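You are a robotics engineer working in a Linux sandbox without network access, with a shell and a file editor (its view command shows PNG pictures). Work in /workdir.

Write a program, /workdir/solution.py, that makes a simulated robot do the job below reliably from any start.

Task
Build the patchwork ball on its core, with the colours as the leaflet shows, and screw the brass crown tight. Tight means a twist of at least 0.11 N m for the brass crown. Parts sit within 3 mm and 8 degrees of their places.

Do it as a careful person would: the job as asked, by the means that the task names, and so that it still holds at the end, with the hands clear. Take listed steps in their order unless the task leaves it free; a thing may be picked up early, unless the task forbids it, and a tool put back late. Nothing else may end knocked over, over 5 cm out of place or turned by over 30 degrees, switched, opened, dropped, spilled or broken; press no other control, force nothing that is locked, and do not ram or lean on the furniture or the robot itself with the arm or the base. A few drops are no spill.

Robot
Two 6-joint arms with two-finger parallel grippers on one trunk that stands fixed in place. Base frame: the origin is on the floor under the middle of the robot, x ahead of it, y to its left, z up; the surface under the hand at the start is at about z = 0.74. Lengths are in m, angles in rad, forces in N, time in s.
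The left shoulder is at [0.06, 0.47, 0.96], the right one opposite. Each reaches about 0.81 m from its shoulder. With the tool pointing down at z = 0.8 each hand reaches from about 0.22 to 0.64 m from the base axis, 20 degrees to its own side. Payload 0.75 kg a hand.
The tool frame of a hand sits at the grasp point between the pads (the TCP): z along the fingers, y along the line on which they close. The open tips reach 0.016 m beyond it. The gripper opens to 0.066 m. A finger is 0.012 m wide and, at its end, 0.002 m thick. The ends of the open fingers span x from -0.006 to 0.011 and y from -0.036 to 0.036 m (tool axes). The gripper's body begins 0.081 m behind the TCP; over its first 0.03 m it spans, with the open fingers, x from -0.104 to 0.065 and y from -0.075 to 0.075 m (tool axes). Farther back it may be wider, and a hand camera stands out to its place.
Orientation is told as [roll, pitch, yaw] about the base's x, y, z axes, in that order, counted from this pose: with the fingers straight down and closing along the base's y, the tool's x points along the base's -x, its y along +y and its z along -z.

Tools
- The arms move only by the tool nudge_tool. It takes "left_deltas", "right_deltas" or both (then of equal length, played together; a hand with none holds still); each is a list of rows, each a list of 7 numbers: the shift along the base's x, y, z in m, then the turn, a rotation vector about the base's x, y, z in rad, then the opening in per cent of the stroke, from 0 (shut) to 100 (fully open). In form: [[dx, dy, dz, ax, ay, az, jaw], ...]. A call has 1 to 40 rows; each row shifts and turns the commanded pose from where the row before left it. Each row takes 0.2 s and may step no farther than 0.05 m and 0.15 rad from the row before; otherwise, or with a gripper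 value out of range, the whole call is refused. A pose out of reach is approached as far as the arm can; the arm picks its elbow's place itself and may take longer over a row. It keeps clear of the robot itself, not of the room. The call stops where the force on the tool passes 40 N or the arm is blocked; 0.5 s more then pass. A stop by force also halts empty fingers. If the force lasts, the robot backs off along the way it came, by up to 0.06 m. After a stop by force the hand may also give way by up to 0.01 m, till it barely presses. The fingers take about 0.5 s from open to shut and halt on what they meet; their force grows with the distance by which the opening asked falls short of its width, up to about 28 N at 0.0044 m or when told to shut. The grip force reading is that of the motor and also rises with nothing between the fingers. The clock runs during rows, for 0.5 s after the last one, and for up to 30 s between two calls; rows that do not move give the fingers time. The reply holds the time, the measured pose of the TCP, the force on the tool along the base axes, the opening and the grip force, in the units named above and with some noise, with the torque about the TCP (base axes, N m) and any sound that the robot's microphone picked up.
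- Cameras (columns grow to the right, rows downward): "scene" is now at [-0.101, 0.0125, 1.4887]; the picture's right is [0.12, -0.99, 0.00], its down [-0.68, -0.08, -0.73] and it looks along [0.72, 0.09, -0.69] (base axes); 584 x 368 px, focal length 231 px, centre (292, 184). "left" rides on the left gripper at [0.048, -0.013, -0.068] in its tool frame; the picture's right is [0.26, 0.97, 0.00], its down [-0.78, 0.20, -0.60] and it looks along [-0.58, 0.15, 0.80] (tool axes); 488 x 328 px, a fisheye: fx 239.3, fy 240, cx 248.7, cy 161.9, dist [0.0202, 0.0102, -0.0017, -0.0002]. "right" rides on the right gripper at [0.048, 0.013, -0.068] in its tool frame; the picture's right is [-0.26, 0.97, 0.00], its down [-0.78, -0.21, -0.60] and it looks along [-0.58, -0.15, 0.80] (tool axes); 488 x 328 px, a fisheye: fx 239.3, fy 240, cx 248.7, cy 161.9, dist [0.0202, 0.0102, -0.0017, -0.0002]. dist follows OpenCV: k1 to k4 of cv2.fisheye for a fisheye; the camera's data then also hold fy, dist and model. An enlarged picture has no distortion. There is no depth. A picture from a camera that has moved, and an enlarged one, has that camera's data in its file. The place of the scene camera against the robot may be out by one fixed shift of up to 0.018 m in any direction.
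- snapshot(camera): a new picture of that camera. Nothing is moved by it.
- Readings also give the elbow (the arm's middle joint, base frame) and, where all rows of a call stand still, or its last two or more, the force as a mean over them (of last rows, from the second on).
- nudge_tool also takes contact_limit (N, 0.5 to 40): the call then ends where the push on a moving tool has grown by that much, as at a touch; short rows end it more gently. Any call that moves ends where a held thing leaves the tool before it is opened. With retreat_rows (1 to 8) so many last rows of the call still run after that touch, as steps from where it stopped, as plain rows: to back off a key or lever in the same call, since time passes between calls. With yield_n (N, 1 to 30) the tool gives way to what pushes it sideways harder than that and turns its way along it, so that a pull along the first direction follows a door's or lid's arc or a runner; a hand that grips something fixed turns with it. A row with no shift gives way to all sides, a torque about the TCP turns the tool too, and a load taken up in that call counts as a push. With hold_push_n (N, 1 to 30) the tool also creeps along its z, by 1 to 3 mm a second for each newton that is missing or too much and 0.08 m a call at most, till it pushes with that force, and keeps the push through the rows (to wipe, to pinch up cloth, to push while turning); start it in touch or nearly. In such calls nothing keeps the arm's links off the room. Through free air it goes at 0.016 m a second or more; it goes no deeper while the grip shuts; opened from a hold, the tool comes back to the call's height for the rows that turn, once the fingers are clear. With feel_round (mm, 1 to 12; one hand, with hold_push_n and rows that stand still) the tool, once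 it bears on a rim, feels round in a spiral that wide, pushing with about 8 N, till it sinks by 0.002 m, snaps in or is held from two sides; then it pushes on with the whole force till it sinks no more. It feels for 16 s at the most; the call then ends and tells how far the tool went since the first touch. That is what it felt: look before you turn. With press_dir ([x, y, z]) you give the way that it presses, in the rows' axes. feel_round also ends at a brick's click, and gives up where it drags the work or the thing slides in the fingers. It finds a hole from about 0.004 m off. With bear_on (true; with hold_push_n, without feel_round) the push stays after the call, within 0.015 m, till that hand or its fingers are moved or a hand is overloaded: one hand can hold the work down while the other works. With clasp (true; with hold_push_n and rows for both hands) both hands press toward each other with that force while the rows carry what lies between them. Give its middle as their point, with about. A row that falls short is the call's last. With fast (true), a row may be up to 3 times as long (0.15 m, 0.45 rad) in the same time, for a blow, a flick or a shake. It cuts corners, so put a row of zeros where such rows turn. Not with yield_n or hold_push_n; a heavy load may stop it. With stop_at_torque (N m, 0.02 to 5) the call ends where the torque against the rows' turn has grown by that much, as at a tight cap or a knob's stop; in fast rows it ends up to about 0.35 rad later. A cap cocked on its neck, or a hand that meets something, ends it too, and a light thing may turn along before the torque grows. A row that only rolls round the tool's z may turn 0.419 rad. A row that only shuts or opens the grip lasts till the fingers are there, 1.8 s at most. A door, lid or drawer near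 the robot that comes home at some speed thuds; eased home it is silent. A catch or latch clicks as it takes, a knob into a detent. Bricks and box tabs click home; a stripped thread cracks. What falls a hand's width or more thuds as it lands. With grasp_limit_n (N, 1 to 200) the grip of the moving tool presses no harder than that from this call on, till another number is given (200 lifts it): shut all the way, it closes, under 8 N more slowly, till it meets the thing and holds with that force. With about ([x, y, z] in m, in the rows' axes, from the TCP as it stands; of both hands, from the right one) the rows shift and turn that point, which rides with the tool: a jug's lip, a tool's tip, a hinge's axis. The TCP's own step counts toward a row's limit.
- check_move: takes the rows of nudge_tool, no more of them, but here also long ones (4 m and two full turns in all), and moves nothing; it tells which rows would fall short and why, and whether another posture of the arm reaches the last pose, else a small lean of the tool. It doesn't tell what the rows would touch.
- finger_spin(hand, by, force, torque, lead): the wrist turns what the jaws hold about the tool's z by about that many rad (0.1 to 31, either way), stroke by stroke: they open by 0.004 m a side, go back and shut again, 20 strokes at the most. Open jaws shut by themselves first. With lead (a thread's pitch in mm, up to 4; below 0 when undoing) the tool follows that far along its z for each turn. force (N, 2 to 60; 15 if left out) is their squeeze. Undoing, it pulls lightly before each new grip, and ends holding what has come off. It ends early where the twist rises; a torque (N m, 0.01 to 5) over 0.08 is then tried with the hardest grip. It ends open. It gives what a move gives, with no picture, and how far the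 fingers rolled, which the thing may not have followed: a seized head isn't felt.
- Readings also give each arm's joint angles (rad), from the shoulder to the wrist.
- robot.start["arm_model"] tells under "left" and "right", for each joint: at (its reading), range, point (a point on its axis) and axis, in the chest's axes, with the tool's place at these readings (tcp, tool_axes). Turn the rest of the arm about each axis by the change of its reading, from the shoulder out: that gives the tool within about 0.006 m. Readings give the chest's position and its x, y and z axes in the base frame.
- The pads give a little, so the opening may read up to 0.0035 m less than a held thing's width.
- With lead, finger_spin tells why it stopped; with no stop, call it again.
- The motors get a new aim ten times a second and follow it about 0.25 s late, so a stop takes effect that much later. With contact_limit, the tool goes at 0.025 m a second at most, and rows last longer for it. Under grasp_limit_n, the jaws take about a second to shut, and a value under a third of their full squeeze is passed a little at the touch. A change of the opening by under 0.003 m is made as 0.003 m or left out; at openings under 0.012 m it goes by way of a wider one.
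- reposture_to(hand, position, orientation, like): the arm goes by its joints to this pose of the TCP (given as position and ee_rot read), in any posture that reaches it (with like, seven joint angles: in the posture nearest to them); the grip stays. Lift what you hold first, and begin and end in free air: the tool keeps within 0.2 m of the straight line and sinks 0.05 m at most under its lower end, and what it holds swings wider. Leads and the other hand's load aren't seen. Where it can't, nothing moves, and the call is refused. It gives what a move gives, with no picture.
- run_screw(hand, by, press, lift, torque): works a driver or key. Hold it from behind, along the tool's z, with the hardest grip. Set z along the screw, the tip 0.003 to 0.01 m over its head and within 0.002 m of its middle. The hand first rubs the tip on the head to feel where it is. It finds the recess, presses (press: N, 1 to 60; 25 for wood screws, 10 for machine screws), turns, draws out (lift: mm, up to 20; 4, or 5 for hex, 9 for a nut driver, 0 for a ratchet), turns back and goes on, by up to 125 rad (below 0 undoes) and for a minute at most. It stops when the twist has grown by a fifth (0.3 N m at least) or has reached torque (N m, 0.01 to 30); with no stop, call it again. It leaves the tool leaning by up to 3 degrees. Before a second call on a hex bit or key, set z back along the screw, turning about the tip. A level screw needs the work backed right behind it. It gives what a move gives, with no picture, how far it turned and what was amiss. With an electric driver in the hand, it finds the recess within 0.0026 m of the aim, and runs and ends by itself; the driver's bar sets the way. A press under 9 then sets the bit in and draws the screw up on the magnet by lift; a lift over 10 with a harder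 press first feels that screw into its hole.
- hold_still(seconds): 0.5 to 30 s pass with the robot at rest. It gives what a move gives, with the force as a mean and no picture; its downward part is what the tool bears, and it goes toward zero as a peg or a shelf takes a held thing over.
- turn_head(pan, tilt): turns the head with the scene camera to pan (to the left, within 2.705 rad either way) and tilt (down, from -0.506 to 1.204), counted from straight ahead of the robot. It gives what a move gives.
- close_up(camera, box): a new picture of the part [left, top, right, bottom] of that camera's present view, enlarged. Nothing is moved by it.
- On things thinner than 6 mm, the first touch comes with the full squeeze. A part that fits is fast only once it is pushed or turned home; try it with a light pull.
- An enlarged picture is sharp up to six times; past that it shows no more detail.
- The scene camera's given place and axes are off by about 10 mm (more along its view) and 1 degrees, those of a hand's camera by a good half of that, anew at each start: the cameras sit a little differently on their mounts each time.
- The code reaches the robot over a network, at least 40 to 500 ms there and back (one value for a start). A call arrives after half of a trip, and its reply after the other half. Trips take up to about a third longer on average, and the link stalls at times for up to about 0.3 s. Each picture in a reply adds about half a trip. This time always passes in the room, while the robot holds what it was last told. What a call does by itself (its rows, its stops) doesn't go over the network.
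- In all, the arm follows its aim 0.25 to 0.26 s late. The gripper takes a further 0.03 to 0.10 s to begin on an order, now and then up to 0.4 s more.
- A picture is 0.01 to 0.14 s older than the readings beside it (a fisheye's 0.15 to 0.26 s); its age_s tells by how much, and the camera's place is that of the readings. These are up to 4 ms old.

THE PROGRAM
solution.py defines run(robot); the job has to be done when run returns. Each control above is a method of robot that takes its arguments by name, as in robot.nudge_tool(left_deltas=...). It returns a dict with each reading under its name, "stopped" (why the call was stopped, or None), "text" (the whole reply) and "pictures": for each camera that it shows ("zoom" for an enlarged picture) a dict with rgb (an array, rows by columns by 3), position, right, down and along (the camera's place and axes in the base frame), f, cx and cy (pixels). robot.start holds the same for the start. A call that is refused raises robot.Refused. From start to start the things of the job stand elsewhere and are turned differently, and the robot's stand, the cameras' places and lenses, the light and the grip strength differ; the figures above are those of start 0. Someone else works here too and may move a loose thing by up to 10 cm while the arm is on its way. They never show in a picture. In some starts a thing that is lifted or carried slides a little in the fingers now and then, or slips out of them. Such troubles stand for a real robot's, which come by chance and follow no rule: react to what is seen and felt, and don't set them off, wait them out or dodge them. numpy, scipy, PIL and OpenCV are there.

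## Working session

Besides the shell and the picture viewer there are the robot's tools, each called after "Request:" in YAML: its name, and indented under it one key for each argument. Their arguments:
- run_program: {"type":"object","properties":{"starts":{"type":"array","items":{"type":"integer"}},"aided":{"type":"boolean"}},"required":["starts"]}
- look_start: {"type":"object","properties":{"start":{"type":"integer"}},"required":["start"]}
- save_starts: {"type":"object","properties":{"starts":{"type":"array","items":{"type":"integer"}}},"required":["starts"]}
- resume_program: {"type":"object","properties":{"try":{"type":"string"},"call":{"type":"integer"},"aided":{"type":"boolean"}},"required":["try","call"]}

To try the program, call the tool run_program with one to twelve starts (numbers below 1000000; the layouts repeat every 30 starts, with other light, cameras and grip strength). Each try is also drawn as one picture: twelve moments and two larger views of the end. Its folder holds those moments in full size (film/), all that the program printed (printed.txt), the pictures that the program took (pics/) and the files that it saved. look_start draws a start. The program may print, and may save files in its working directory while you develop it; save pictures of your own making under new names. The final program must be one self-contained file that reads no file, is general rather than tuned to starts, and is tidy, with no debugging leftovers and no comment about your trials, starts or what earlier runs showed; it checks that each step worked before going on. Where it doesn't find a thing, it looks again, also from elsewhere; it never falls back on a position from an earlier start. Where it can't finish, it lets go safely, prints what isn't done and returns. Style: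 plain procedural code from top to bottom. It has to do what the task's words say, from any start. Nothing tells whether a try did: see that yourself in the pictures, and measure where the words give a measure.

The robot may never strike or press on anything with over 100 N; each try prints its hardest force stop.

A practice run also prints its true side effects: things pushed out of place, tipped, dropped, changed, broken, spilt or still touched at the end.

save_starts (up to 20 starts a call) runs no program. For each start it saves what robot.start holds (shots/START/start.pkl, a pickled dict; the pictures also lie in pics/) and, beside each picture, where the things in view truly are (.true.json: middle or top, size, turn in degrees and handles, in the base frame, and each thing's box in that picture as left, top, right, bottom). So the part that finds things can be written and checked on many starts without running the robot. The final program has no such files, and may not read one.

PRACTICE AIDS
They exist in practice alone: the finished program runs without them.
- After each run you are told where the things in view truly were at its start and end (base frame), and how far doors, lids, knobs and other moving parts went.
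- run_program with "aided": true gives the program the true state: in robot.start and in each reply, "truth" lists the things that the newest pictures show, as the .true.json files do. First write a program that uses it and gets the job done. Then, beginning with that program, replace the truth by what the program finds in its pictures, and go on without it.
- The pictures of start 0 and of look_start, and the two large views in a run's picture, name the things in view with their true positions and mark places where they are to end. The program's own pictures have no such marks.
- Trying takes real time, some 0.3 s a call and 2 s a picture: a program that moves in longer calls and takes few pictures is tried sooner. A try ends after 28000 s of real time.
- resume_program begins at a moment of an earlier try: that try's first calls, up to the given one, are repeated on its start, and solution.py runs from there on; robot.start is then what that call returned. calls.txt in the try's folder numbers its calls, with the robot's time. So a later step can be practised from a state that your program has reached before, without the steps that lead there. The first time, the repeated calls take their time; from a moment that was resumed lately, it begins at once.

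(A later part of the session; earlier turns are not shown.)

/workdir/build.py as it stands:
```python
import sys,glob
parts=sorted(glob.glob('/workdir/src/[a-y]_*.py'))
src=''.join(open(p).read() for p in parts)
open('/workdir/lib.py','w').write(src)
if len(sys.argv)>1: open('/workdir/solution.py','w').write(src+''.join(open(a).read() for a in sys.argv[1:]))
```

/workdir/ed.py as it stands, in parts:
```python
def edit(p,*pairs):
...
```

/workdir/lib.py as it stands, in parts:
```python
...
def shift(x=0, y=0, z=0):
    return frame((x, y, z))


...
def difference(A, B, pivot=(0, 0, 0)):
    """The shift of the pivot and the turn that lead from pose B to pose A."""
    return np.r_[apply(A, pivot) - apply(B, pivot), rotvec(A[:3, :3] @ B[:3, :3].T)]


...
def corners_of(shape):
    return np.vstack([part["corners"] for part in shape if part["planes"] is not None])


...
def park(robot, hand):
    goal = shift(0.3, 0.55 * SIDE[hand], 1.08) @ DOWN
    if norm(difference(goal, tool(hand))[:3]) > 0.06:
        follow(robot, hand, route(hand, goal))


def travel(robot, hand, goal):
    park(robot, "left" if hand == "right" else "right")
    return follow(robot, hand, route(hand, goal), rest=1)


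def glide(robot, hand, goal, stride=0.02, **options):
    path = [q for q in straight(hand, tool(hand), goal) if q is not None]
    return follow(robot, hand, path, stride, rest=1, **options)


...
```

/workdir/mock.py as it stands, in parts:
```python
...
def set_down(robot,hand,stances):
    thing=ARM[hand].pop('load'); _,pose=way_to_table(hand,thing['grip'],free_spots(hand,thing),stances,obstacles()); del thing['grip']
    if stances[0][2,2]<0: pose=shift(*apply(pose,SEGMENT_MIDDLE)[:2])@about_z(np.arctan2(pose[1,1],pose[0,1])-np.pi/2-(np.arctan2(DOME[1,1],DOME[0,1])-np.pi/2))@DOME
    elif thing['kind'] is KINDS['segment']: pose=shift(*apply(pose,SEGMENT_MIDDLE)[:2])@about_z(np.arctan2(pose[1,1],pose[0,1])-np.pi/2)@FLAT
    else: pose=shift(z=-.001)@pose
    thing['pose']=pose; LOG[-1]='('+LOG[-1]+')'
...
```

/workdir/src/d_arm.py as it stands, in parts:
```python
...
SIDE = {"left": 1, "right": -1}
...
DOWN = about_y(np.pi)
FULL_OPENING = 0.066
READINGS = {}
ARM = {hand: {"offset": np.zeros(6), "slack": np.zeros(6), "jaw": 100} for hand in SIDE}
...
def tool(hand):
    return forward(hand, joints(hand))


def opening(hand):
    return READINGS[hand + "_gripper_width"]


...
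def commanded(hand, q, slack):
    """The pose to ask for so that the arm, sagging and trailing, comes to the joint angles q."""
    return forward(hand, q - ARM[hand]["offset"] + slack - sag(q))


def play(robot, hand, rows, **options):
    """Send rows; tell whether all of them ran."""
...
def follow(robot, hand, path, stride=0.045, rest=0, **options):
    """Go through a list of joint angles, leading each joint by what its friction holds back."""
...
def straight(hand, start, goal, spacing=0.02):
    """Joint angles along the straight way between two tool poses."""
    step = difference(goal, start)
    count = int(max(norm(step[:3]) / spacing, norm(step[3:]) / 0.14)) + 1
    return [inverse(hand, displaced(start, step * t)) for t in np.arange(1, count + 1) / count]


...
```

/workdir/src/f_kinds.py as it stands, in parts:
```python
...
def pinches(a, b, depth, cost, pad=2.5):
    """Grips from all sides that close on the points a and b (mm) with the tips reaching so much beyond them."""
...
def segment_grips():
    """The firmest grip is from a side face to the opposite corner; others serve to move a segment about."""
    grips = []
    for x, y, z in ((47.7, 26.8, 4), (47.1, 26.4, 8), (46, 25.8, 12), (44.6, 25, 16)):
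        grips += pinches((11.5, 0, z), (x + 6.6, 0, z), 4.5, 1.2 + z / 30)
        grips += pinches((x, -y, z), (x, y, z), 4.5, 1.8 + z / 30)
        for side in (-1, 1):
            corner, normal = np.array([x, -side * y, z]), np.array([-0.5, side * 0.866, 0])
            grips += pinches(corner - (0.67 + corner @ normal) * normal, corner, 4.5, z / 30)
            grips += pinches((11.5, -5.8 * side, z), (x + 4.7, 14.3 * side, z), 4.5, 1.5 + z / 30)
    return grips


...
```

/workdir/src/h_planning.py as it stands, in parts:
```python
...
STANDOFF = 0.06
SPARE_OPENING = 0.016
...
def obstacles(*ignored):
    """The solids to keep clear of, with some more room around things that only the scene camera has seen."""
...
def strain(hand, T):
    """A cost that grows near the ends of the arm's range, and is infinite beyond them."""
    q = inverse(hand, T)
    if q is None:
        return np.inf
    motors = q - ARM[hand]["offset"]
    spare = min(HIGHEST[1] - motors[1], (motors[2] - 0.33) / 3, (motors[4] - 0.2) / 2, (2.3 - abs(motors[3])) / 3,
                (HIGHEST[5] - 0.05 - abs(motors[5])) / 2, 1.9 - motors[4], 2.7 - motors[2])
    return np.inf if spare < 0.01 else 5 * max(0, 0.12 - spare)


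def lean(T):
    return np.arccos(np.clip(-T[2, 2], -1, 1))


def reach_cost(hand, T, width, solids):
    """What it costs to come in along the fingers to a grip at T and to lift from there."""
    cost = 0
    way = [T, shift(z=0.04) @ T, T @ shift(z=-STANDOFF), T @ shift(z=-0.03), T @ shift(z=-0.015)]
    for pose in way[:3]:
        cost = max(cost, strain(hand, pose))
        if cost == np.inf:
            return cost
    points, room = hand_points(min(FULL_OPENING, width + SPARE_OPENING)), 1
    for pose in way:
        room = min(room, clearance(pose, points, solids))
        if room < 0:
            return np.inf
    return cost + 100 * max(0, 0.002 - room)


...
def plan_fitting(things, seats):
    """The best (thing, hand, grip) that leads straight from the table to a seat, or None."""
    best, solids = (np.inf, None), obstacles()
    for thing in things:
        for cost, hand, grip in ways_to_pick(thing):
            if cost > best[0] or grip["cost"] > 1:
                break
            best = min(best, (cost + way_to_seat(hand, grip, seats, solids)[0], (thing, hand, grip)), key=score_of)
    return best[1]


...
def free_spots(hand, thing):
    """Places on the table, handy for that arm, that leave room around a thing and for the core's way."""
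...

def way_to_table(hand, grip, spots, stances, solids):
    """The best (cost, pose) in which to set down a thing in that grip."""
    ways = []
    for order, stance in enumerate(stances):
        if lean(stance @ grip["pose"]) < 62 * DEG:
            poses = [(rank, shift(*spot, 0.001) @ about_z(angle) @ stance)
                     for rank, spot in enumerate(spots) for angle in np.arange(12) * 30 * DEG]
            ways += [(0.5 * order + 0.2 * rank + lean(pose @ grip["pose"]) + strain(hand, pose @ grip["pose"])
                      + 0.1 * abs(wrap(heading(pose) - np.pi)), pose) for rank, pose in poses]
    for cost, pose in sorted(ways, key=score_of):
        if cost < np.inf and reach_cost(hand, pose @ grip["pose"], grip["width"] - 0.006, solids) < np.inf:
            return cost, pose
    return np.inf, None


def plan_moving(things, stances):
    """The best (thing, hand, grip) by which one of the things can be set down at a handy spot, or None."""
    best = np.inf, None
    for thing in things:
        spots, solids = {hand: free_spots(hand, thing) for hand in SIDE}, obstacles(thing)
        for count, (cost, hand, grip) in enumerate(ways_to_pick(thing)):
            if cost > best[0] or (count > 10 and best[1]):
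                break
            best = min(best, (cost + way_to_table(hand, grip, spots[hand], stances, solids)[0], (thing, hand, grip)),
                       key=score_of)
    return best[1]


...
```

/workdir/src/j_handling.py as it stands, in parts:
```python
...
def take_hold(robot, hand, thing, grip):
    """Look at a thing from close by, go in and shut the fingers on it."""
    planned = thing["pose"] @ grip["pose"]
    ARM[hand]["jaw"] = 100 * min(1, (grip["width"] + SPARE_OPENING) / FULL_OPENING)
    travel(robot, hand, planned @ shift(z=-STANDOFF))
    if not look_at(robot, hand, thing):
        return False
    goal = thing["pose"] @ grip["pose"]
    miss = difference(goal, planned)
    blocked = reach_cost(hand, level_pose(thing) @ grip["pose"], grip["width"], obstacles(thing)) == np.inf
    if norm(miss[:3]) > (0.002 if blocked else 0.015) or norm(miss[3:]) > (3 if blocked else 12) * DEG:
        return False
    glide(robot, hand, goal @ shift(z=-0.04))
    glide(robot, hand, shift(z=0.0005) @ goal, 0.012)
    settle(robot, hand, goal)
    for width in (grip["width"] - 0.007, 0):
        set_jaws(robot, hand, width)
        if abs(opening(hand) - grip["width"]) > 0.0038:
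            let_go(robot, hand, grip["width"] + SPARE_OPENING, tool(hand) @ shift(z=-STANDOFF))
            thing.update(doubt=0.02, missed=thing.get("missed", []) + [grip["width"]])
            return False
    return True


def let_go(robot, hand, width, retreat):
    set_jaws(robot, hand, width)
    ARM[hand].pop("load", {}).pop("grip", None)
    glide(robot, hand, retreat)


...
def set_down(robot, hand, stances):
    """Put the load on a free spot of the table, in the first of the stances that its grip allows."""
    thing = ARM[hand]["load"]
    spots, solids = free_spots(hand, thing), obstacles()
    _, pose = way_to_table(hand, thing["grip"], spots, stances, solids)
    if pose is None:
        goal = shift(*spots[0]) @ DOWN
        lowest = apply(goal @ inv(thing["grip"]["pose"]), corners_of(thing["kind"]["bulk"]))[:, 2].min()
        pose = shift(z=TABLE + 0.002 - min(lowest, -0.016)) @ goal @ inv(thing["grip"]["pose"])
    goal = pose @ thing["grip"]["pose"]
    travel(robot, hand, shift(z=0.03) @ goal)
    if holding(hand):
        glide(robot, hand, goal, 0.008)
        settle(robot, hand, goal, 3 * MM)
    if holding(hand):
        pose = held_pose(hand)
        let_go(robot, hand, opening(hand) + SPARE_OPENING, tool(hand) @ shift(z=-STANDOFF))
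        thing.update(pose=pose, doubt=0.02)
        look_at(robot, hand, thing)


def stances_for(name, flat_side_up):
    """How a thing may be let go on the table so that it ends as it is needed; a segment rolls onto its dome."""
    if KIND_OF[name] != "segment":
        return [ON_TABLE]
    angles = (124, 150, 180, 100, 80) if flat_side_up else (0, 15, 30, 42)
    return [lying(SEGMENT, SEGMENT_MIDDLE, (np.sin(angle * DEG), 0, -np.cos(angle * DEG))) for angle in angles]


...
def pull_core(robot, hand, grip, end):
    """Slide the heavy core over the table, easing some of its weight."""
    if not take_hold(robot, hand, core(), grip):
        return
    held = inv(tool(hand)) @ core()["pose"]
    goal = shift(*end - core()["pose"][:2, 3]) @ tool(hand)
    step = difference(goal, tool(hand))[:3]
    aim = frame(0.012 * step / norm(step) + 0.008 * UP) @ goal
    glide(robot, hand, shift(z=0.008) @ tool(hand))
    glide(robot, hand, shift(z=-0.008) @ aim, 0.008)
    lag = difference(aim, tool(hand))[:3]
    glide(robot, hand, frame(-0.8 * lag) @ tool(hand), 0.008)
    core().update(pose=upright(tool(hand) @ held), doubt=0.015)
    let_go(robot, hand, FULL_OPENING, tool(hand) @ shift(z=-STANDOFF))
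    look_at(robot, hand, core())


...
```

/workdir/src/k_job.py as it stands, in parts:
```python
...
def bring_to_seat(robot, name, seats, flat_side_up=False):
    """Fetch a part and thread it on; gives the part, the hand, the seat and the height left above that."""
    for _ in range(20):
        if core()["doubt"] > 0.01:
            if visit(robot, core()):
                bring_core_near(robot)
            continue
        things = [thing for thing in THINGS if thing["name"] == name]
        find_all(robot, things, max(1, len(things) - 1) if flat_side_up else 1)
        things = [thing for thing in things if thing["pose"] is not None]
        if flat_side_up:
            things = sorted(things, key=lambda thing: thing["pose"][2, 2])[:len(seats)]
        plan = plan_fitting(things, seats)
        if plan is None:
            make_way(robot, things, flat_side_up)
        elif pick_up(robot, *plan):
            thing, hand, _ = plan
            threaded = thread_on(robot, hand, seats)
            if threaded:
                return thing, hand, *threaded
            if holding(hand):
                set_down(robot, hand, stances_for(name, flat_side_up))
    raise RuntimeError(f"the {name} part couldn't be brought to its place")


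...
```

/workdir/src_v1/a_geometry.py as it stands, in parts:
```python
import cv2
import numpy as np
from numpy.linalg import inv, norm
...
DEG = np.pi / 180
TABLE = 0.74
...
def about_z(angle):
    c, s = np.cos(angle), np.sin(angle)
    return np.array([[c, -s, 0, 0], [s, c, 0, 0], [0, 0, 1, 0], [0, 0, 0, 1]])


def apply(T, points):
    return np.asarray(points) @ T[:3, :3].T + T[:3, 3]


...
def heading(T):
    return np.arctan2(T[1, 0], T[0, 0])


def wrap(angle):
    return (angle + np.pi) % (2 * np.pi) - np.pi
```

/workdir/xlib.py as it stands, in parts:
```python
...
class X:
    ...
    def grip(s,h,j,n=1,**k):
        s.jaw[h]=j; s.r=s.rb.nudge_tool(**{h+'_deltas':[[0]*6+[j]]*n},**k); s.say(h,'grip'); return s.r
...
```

View /workdir/pics/a.png

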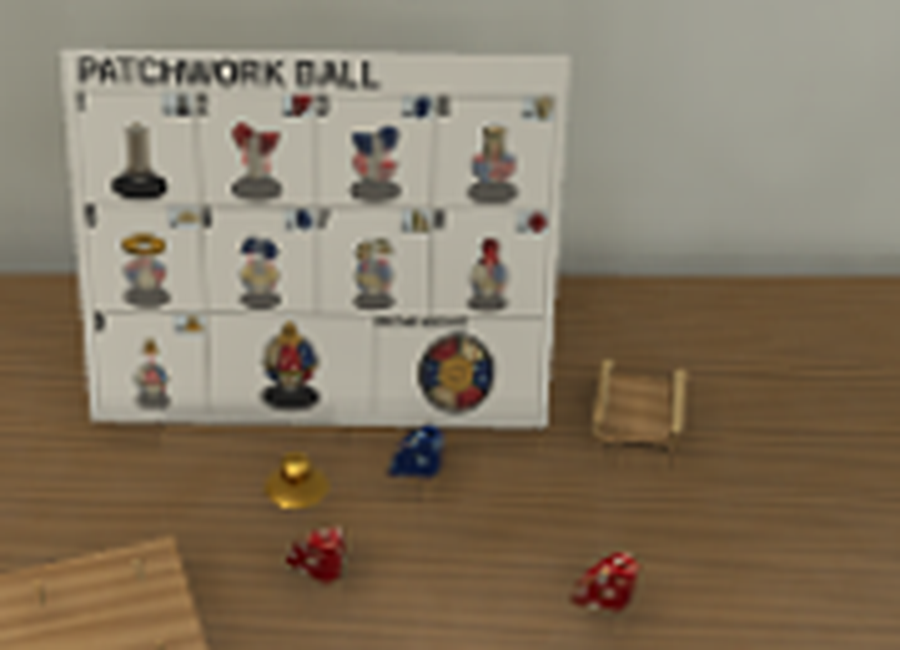

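```bash
cd /workdir && cat > exp/x40.py <<'EOF'

def experiment(robot):
    for h in SIDE:
        park(robot,h)
        follow(robot,h,[np.array([0.15*SIDE[h],1.0,0.5,0,0.6,0])],rest=2)
        out=[]
        for a in (1.15,1.2,1.24,1.28,1.33):
            q=np.array([0.15*SIDE[h],a,0.35,0,0.6,0]); T=commanded(h,q,0*q); prev=ARM[h].get('prev',None)
            if prev is None: follow(robot,h,[q],rest=2)
            else: play(robot,h,[list(difference(T,prev)/2)+[100]]*2+[[0]*6+[100]]*3)
            ARM[h]['prev']=T; out.append('%.2f:%.3f/%.3f'%(a,READINGS[h+'_joint angles'][1],READINGS[h+'_joint angles'][3]))
        print(h,*out)
        park(robot,h)
EOF
python3 build.py exp/hooks.py exp/x40.py
```

```text
(no output)
```

Request:
run_program:
  starts: [3,4]
  aided: true

```text
start 3: the program ran to its end; ended at 0 s after 0 calls; force stops 0; side effects: none; picture: runs/037_start3/film.png
truly, at the start (base frame, m): ball core stand middle [0.564, -0.073, 0.81], turned -90.0 degrees; red ball segment middle [0.422, 0.231, 0.773], turned -163.0 degrees; blue ball segment middle [0.531, 0.18, 0.773], turned -163.0 degrees; cream ball segment middle [0.399, 0.308, 0.773], turned -163.0 degrees; red ball segment middle [0.485, 0.334, 0.773], turned -163.0 degrees; blue ball segment middle [0.508, 0.257, 0.773], turned -163.0 degrees; cream ball segment middle [0.445, 0.154, 0.773], turned -163.0 degrees; blue ball segment middle [0.442, 0.043, 0.761], turned -178.0 degrees; cream ball segment middle [0.533, -0.502, 0.761], turned -68.0 degrees; red ball segment middle [0.566, 0.043, 0.761], turned 23.0 degrees; blue ball segment middle [0.674, -0.055, 0.761], turned 5.0 degrees; cream ball segment middle [0.329, -0.055, 0.761], turned 46.0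 degrees; red ball segment middle [0.534, -0.19, 0.761], turned 48.0 degrees; gold braid ring middle [0.756, -0.245, 0.768], turned -101.0 degrees; brass crown middle [0.66, 0.068, 0.756], turned -21.0 degrees; segment peg board middle [0.478, 0.248, 0.757], turned -73.0 degrees
truly, at the end (base frame, m): ball core stand middle [0.564, -0.073, 0.81], turned -90.0 degrees; red ball segment middle [0.422, 0.231, 0.773], turned -163.0 degrees; blue ball segment middle [0.531, 0.18, 0.773], turned -163.0 degrees; cream ball segment middle [0.399, 0.308, 0.773], turned -163.0 degrees; red ball segment middle [0.485, 0.334, 0.773], turned -163.0 degrees; blue ball segment middle [0.508, 0.257, 0.773], turned -163.0 degrees; cream ball segment middle [0.445, 0.154, 0.773], turned -163.0 degrees; blue ball segment middle [0.442, 0.043, 0.761], turned -178.0 degrees; cream ball segment middle [0.533, -0.502, 0.761], turned -68.0 degrees; red ball segment middle [0.566, 0.043, 0.761], turned 23.0 degrees; blue ball segment middle [0.674, -0.055, 0.761], turned 5.0 degrees; cream ball segment middle [0.329, -0.055, 0.761], turned 46.0 degrees; red ball segment middle [0.534, -0.19, 0.761], turned 48.0 degrees; gold braid ring middle [0.756, -0.245, 0.768], turned -101.0 degrees; brass crown middle [0.66, 0.068, 0.756], turned -21.0 degrees; segment peg board middle [0.478, 0.248, 0.757], turned -73.0 degrees

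start 4: the program ran to its end; ended at 0 s after 0 calls; force stops 0; side effects: none; picture: runs/037_start4/film.png
truly, at the start (base frame, m): ball core stand middle [0.609, -0.081, 0.81], turned 85.0 degrees; red ball segment middle [0.46, 0.154, 0.773], turned -180.0 degrees; blue ball segment middle [0.55, 0.074, 0.773], turned -180.0 degrees; cream ball segment middle [0.46, 0.234, 0.773], turned -180.0 degrees; red ball segment middle [0.55, 0.234, 0.773], turned -180.0 degrees; blue ball segment middle [0.55, 0.154, 0.773], turned -180.0 degrees; cream ball segment middle [0.46, 0.074, 0.773], turned -180.0 degrees; blue ball segment middle [0.352, -0.151, 0.761], turned -14.0 degrees; cream ball segment middle [0.467, -0.163, 0.761], turned -46.0 degrees; red ball segment middle [0.51, -0.329, 0.761], turned -158.0 degrees; blue ball segment middle [0.617, -0.497, 0.761], turned -17.0 degrees; cream ball segment middle [0.391, -0.437, 0.761], turned 4.0 degrees; red ball segment middle [0.394, -0.337, 0.761], turned -83.0 degrees; gold braid ring middle [0.636, -0.255, 0.768], turned -67.0 degrees; brass crown middle [0.433, -0.062, 0.756], turned 85.0 degrees; ring rest middle [0.636, -0.255, 0.752], turned -67.0 degrees
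truly, at the end (base frame, m): ball core stand middle [0.609, -0.081, 0.81], turned 85.0 degrees; red ball segment middle [0.46, 0.154, 0.773], turned -180.0 degrees; blue ball segment middle [0.55, 0.074, 0.773], turned -180.0 degrees; cream ball segment middle [0.46, 0.234, 0.773], turned -180.0 degrees; red ball segment middle [0.55, 0.234, 0.773], turned -180.0 degrees; blue ball segment middle [0.55, 0.154, 0.773], turned -180.0 degrees; cream ball segment middle [0.46, 0.074, 0.773], turned -180.0 degrees; blue ball segment middle [0.352, -0.151, 0.761], turned -14.0 degrees; cream ball segment middle [0.467, -0.163, 0.761], turned -46.0 degrees; red ball segment middle [0.51, -0.329, 0.761], turned -158.0 degrees; blue ball segment middle [0.617, -0.497, 0.761], turned -17.0 degrees; cream ball segment middle [0.391, -0.437, 0.761], turned 4.0 degrees; red ball segment middle [0.394, -0.337, 0.761], turned -83.0 degrees; gold braid ring middle [0.636, -0.255, 0.768], turned -67.0 degrees; brass crown middle [0.433, -0.062, 0.756], turned 85.0 degrees; ring rest middle [0.636, -0.255, 0.752], turned -67.0 degrees
```

```bash
cd /workdir && cat runs/037_start3/log.txt; cat runs/037_start3/printed.txt
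```

```text
   0    0  CRASH File "solution.py", line 1034, in park File "solution.py", line 1017, in route File "solution.py", line 636, in core IndexError: list index out of range
   0    0  END
```

```bash
cd /workdir && sed -i 's/^def experiment(robot):/def experiment(robot):\n    THINGS.append({"name":"core","kind":KINDS["core"],"pose":None})/' exp/x40.py && python3 build.py exp/hooks.py exp/x40.py
```

```text
(no output)
```

Request:
run_program:
  starts: [3]
  aided: true

```text
start 3: the program ran to its end; ended at 45 s after 16 calls; force stops 1, the hardest at 40 N; side effects: none; picture: runs/038_start3/film.png
truly, at the start (base frame, m): ball core stand middle [0.564, -0.073, 0.81], turned -90.0 degrees; red ball segment middle [0.422, 0.231, 0.773], turned -163.0 degrees; blue ball segment middle [0.531, 0.18, 0.773], turned -163.0 degrees; cream ball segment middle [0.399, 0.308, 0.773], turned -163.0 degrees; red ball segment middle [0.485, 0.334, 0.773], turned -163.0 degrees; blue ball segment middle [0.508, 0.257, 0.773], turned -163.0 degrees; cream ball segment middle [0.445, 0.154, 0.773], turned -163.0 degrees; blue ball segment middle [0.442, 0.043, 0.761], turned -178.0 degrees; cream ball segment middle [0.533, -0.502, 0.761], turned -68.0 degrees; red ball segment middle [0.566, 0.043, 0.761], turned 23.0 degrees; blue ball segment middle [0.674, -0.055, 0.761], turned 5.0 degrees; cream ball segment middle [0.329, -0.055, 0.761], turned 46.0 degrees; red ball segment middle [0.534, -0.19, 0.761], turned 48.0 degrees; gold braid ring middle [0.756, -0.245, 0.768], turned -101.0 degrees; brass crown middle [0.66, 0.068, 0.756], turned -21.0 degrees; segment peg board middle [0.478, 0.248, 0.757], turned -73.0 degrees
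truly, at the end (base frame, m): ball core stand middle [0.564, -0.073, 0.81], turned -90.0 degrees; red ball segment middle [0.422, 0.231, 0.773], turned -163.0 degrees; blue ball segment middle [0.531, 0.18, 0.773], turned -163.0 degrees; cream ball segment middle [0.399, 0.308, 0.773], turned -163.0 degrees; red ball segment middle [0.485, 0.334, 0.773], turned -163.0 degrees; blue ball segment middle [0.508, 0.257, 0.773], turned -163.0 degrees; cream ball segment middle [0.445, 0.154, 0.773], turned -163.0 degrees; blue ball segment middle [0.442, 0.043, 0.761], turned -178.0 degrees; cream ball segment middle [0.533, -0.502, 0.761], turned -68.0 degrees; red ball segment middle [0.566, 0.043, 0.761], turned 23.0 degrees; blue ball segment middle [0.674, -0.055, 0.761], turned 5.0 degrees; cream ball segment middle [0.329, -0.055, 0.761], turned 46.0 degrees; red ball segment middle [0.534, -0.19, 0.761], turned 48.0 degrees; gold braid ring middle [0.756, -0.245, 0.768], turned -101.0 degrees; brass crown middle [0.66, 0.068, 0.756], turned -21.0 degrees
left 1.15:1.131/0.377 1.20:1.189/0.356 1.24:1.229/0.363 1.28:1.230/0.414 1.33:1.227/0.492
right 1.15:1.141/0.365 1.20:1.147/0.342 1.24:1.175/0.408 1.28:1.180/0.424 1.33:1.194/0.492
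```

```bash
cd /workdir && cat runs/038_start3/log.txt | cut -c1-200; cat runs/038_start3/printed.txt; grep calib runs/034_start3/log.txt | cut -c1-150
```

```text
   6   13  !! nudge_tool [('left hand out of reach, approached as far as the arm can', 'row 2 (row 2: joint 2 at its end (1 is at the shoulder); short by 0.008 m and 0.017 rad)')]
   7   14  !! nudge_tool [('left hand out of reach, approached as far as the arm can', 'row 2 (row 2: joint 2 at its end (1 is at the shoulder); short by 0.01 m and 0.017 rad)')]
  12   31  !! nudge_tool [('stopped', 'stopped in row 5 (right hand): the force on the tool passed its limit at 40 N (the readings are from after the stop); the commanded pose is now the measured one'
  16   44  FINAL c(off)z21 r(off)z21 b(off)z21 r(off)z21 b(off)z21 c(off)z21 b(off)z33 b(off)z33 c(off)z33 c(off)z33 r(off)z33 r(off)z33 ([96.0, 141.0, -0.0], -21.0, 0, 'core', [0.564, -0.073], -90.0)
  16   44  END
left 1.15:1.131/0.377 1.20:1.189/0.356 1.24:1.229/0.363 1.28:1.230/0.414 1.33:1.227/0.492
right 1.15:1.141/0.365 1.20:1.147/0.342 1.24:1.175/0.408 1.28:1.180/0.424 1.33:1.194/0.492
  21   60  calib left True [ 0.  -0.1  0.1 -2.1 -1.3  5.2] [561.5 -81.6  29.3] [0.564, -0.073, 0.81]
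  32   91  calib right True [-1.  -0.  -0.2  0.7  1.9  0.1] [563.9 -79.   29.4] [0.564, -0.073, 0.81]
  83  210  calib right True [-1.   0.  -0.3  0.7  1.9  0.1] [306.9   2.4  27.4] [0.306, 0.004, 0.81]
  90  234  calib left True [ 0.2 -0.1  0.  -2.1 -1.3  5.2] [306.    0.8  27.5] [0.306, 0.004, 0.81]
```

```bash
cd /workdir && python3 - <<'EOF'
from ed import edit
edit('src/f_kinds.py',
("""    for x, y, z in ((47.7, 26.8, 4), (47.1, 26.4, 8), (46, 25.8, 12), (44.6, 25, 16)):
        grips += pinches((11.5, 0, z), (x + 6.6, 0, z), 4.5, 1.2 + z / 30)
        grips += pinches((x, -y, z), (x, y, z), 4.5, 1.8 + z / 30)
        for side in (-1, 1):
            corner, normal = np.array([x, -side * y, z]), np.array([-0.5, side * 0.866, 0])
            grips += pinches(corner - (0.67 + corner @ normal) * normal, corner, 4.5, z / 30)
            grips += pinches((11.5, -5.8 * side, z), (x + 4.7, 14.3 * side, z), 4.5, 1.5 + z / 30)
""",
"""    for x, y, z, cost in ((47.7, 26.8, 4, 0.13), (47.1, 26.4, 8, 0.27), (46, 25.8, 12, 0.4), (44.6, 25, 16, 0.53),
                          (42.1, 23.5, 22, 1.5)):
        grips += pinches((11.5, 0, z), (1.14 * x, 0, z), 4.5, 1.2 + cost)
        grips += pinches((x, -y, z), (x, y, z), 4.5, 1.8 + cost)
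        for side in (-1, 1):
            corner, normal = np.array([x, -side * y, z]), np.array([-0.5, side * 0.866, 0])
            grips += pinches(corner - (0.67 + corner @ normal) * normal, corner, 4.5, cost)
            grips += pinches((11.5, -5.8 * side, z), (1.1 * x, 0.535 * y * side, z), 4.5, 1.5 + cost)
"""))
edit('src/h_planning.py',
("(motors[2] - 0.33) / 3, (motors[4] - 0.2) / 2,","(motors[2] - 0.4) / 3, (motors[4] - 0.12) / 2,"),
('''def reach_cost(hand, T, width, solids):
    """What it costs to come in along the fingers to a grip at T and to lift from there."""
    cost = 0
    way = [T, shift(z=0.04) @ T, T @ shift(z=-STANDOFF), T @ shift(z=-0.03), T @ shift(z=-0.015)]
''','''def standoff(hand, T, share=1.0):
    """A pose on the way in to T: back along the fingers, but more upright where the arm is nearly straight."""
    if strain(hand, T @ shift(z=-STANDOFF)) < 0.4:
        return T @ shift(z=-STANDOFF * share)
    return shift(z=0.6 * STANDOFF * share) @ T @ shift(z=-0.5 * STANDOFF * share)


def reach_cost(hand, T, width, solids):
    """What it costs to come in to a grip at T and to lift from there."""
    cost = 0
    way = [T, shift(z=0.04) @ T] + [standoff(hand, T, share) for share in (1, 0.5, 0.25)]
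'''))
edit('src/j_handling.py',
("travel(robot, hand, planned @ shift(z=-STANDOFF))","travel(robot, hand, standoff(hand, planned))"),
("glide(robot, hand, goal @ shift(z=-0.04))","glide(robot, hand, standoff(hand, goal, 0.66))"),
("let_go(robot, hand, grip[\"width\"] + SPARE_OPENING, tool(hand) @ shift(z=-STANDOFF))","let_go(robot, hand, grip[\"width\"] + SPARE_OPENING, standoff(hand, tool(hand)))"),
("let_go(robot, hand, opening(hand) + SPARE_OPENING, tool(hand) @ shift(z=-STANDOFF))","let_go(robot, hand, opening(hand) + SPARE_OPENING, standoff(hand, tool(hand)))"),
("let_go(robot, hand, FULL_OPENING, tool(hand) @ shift(z=-STANDOFF))","let_go(robot, hand, FULL_OPENING, standoff(hand, tool(hand)))"))
EOF
python3 build.py && (OMP_NUM_THREADS=1 python3 mock.py "[3,5]" > m0.txt & OMP_NUM_THREADS=1 python3 mock.py "[8,10]" > m1.txt; wait; cat m0.txt m1.txt | cut -c1-420)
```

```text
3 16s (creR0) pullR24>41,-7 pullR24>29,0 | redL14/4 redL0/48 bluL14/12 bluL0/48 creL14/12 creL14/12 (rinR45) rinR0/39 bluL0/24 bluR49/28 creR14/6 creR0/30 redR0/34 redL24/34 (croL45) croL0/6
5 14s pullR24>29,0 | redL24/4 (redL19) redL24/56 bluL24/8 (bluL30) bluL25/60 creL14/12 creL9/20 rinR0/39 bluR29/26 (bluR24*) bluR14/4 creR0/24 creR0/24 redR0/34 redR0/34 (croL50) croL0/6
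8 21s (redR0) (creR0) (redL0) pullL24>40,5 pullL24>29,0 | redL14/4 redL14/4 bluL14/12 bluL0/48 creL14/12 creL14/12 (rinR19) rinR0/39 bluR14/4 bluL49/28 creR14/6 (creR49) creR0/30 redR0/34 redL0/34 (croL44) croL0/6
10 17s (bluR0) pullR24>29,0 | redL14/4 redL14/4 bluL14/12 bluL24/12 creL14/12 creL0/48 rinR4/39 bluR14/4 (bluR50*) bluR14/4 creR14/6 (creR14) creR0/24 redR0/34 redR0/34 (croR44) croR0/6
```

```bash
cd /workdir && python3 - <<'EOF'
from ed import edit
edit('src/h_planning.py',
(('def way_to_table(hand','def plan_moving('),'''def ways_to_table(hand, grip, spots, stances, solids):
    """The ways to set down a thing in that grip, the best first, as (cost, pose, the pose into which it rolls)."""
    ways = []
    for order, stance in enumerate(stances):
        if lean(stance @ grip["pose"]) < 62 * DEG:
            for rank, spot in enumerate(spots):
                for place in (shift(*spot) @ about_z(angle * DEG) for angle in range(0, 360, 30)):
                    pose = shift(z=0.001) @ place @ stance
                    cost = 0.5 * order + 0.2 * rank + lean(pose @ grip["pose"]) + strain(hand, pose @ grip["pose"])
                    ways.append((cost + 0.1 * abs(wrap(heading(pose) - np.pi)), pose, place @ stances[0]))
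    for cost, pose, rest in sorted(ways, key=score_of):
        if cost < np.inf and reach_cost(hand, pose @ grip["pose"], grip["width"] - 0.006, solids) < np.inf:
            yield cost, pose, rest


def plan_setting_down(hand, thing, stances):
    """The pose in which to let go of the load: if it can be, one from which it can be taken to its seat."""
    spots = free_spots(hand, thing)
    ways = list(islice(ways_to_table(hand, thing["grip"], spots, stances, obstacles()), 30))
    for _, pose, rest in ways:
        if "seats" not in thing or plan_fitting([dict(thing, pose=rest)], thing["seats"]):
            return pose
    if ways:
        return ways[0][1]
    pose = shift(*spots[0]) @ DOWN @ inv(thing["grip"]["pose"])
    return shift(z=TABLE + 0.002 - min(apply(pose, corners_of(thing["kind"]["bulk"]))[:, 2].min(), -0.016)) @ pose


'''),
('''            best = min(best, (cost + way_to_table(hand, grip, spots[hand], stances, solids)[0], (thing, hand, grip)),
                       key=score_of)
''','''            cost += next(ways_to_table(hand, grip, spots[hand], stances, solids), [np.inf])[0]
            best = min(best, (cost, (thing, hand, grip)), key=score_of)
'''))
edit('src/a_geometry.py',('import cv2\n','from itertools import islice\n\nimport cv2\n'))
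edit('src/j_handling.py',
(('    spots, solids = free_spots(hand, thing), obstacles()\n','    travel(robot, hand, shift(z=0.03) @ goal)'),'''    goal = plan_setting_down(hand, thing, stances) @ thing["grip"]["pose"]
'''),
('(124, 150, 180, 100, 80)','(124, 150, 175, 100, 80)'))
edit('src/k_job.py',
('''        plan = plan_fitting(things, seats)
''','''        for thing in things:
            thing["seats"] = seats
        plan = plan_fitting(things, seats)
'''))
edit('mock.py',("_,pose=way_to_table(hand,thing['grip'],free_spots(hand,thing),stances,obstacles());","pose=plan_setting_down(hand,thing,stances);"))
EOF
sed -n '/^def set_down/,/^def stances_for/p' src/j_handling.py; python3 build.py && (OMP_NUM_THREADS=1 python3 mock.py "[25,5]" > m0.txt & OMP_NUM_THREADS=1 python3 mock.py "[28,0]" > m1.txt; wait; cat m0.txt m1.txt | cut -c1-420)
```

```text
def set_down(robot, hand, stances):
    """Put the load on a free spot of the table, in the first of the stances that its grip allows."""
    thing = ARM[hand]["load"]
    goal = plan_setting_down(hand, thing, stances) @ thing["grip"]["pose"]
    travel(robot, hand, shift(z=0.03) @ goal)
    if holding(hand):
        glide(robot, hand, goal, 0.008)
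        settle(robot, hand, goal, 3 * MM)
    if holding(hand):
        pose = held_pose(hand)
        let_go(robot, hand, opening(hand) + SPARE_OPENING, standoff(hand, tool(hand)))
        thing.update(pose=pose, doubt=0.02)
        look_at(robot, hand, thing)


def stances_for(name, flat_side_up):
25 15s pullR24>38,-5 pullR24>29,0 | redL24/4 (redL24) redL25/56 bluL30/12 (bluL45) bluL24/56 creL14/12 creL24/12 rinR0/39 bluR14/4 bluR0/24 creR14/6 creR14/6 redR0/34 (redR40*) redR0/34 croR0/6
5 17s pullR24>29,0 | redL24/4 (redL19) redL24/56 bluL24/8 (bluL30) bluL25/60 creL14/12 creL9/20 rinR0/39 bluR29/26 (bluR24*) bluR14/4 creR0/24 creR0/24 redR0/34 redR0/34 (croL50) croL0/6
28 16s (creR0) (redR0) (croL0) pullR24>41,-11 pullR24>30,0 | redL19/4 redL0/48 bluL24/12 (bluL29) bluL29/56 creL14/12 creL14/12 rinR0/39 bluR14/4 (bluR40*) bluR0/24 creR14/6 creR0/30 redR0/34 redR0/34 croL0/6
0 21s (bluL0) pullR24>44,0 pullR24>29,0 | redL14/4 redL14/4 bluL14/12 bluL0/48 creL14/12 creL0/48 (rinR14) rinR0/39 bluL0/24 bluR45/4 creR14/6 creR0/24 redR0/34 redR0/34 (croL45) croL0/6
```

```bash
cd /workdir && (OMP_NUM_THREADS=1 python3 mock.py "[1,2,4,6,7,9,11,12,13,14,15]" > m0.txt & OMP_NUM_THREADS=1 python3 mock.py "[16,17,18,19,20,21,22,23,24,26,27,29]" > m1.txt; wait; cat m0.txt m1.txt | awk '{o=$1" "$2; for(i=3;i<=NF;i++) if ($i ~ /\(|FAIL|pull/) o=o" "$i; print o}'); python3 build.py exp/hooks.py; cat sumr.py
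```

```text
1 17s (croL0) pullL29>68,17 pullL34>59,6 pullL29>44,1 pullL24>29,0
2 20s (creR0) pullR25>48,-12 pullR24>36,-5 pullR24>28,0 (rinR24) (croL40)
4 16s (croR0) (creR0) pullR30>45,-7 pullR24>32,-1 pullR24>29,0 (bluL14)
6 22s (bluR0) (redR0) pullL40>49,8 pullL24>34,4 pullL24>29,0 (rinR19) (bluR34) (croL14)
7 22s (redL0) pullR25>36,-2 pullR24>29,0 (rinR30) (croL24)
9 19s (croL0) (bluR0) pullL34>47,7 pullL24>33,1 pullR24>29,0 (rinR40)
11 17s (creR0) pullR29>50,-11 pullR24>35,-7 pullR24>27,0 (croL40)
12 18s (bluR0) pullR34>44,-4 pullR24>29,0 (croR10)
13 21s pullL24>29,0 (rinR34) (croL10)
14 19s (bluR0) pullR29>43,-5 pullL24>29,0 (creR40*) (croL30)
15 22s (bluR0) (redL0) (creR4) pullL34>57,4 pullL25>42,3 pullL24>29,0 (rinR24)
16 22s (redL0) (bluR0) pullL24>38,1 pullL24>29,0 (rinR19) (croL34)
17 20s (redL0) pullR24>32,0 pullR24>29,0 (rinR19) (bluL45*) (creR35)
18 18s pullR24>30,-2 pullR24>28,0 (creR40) (croL45)
19 24s (redL4) pullL29>42,4 pullL24>29,0 (rinR30) (bluL50*) (croL19)
20 19s (bluL4) (creR0) pullL34>52,4 pullL24>36,0 pullL24>29,0 (croL24)
21 23s (redL0) (bluR0) pullL29>45,7 pullL24>31,1 pullL24>29,0 (rinR24) (croL30)
22 23s (creL0) pullL24>46,14 pullL24>33,7 pullL24>29,0 (rinR19) (bluR29*) (croL40)
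23 17s (bluL0) pullL24>36,3 pullL24>29,0 (creR50*) (croL34)
24 21s (bluR0) pullR25>39,-4 pullR24>29,0 (creR14) (bluR50) (creR40*) (croL24)
26 23s (creR0) pullL29>40,3 pullR24>29,0 (rinR19) (croL10)
27 19s (redR34) (creL50*) (creL4) pullL34>56,2 pullL29>40,2 pullL24>29,0
29 20s pullR24>29,0 (rinR24) (croL34)
import sys,glob,re
for d in sorted(glob.glob('/workdir/runs/%s*'%sys.argv[1])):
    L=open(d+'/log.txt').read().splitlines(); c=lambda w:sum(w in l for l in L)
    fin=[l for l in L if 'FINAL' in l or 'CRASH' in l]
    print(d.split('/')[-1],'stages',c('CHECKPOINT'),'takes',c('TAKE'),'gripF',c('grip False'),'down',c('SET DOWN'),'thrN',c('threaded None'),'insN',c('INSPECT None'),'press',c('PRESS'),'surv',c('found'),'stops',c('!!'),'moved',c('~~'),open(d+'/printed.txt').read()[-130:].strip())
    for l in fin: print('    ',l[:200])
```

```bash
cd /workdir && python3 build.py exp/hooks.py && ls runs | tail -3 && du -sh runs && df -h . | tail -1
```

```text
037_start3
037_start4
038_start3
2.2G	runs
/dev/vda        252G  3.6G   78G   5% /
```

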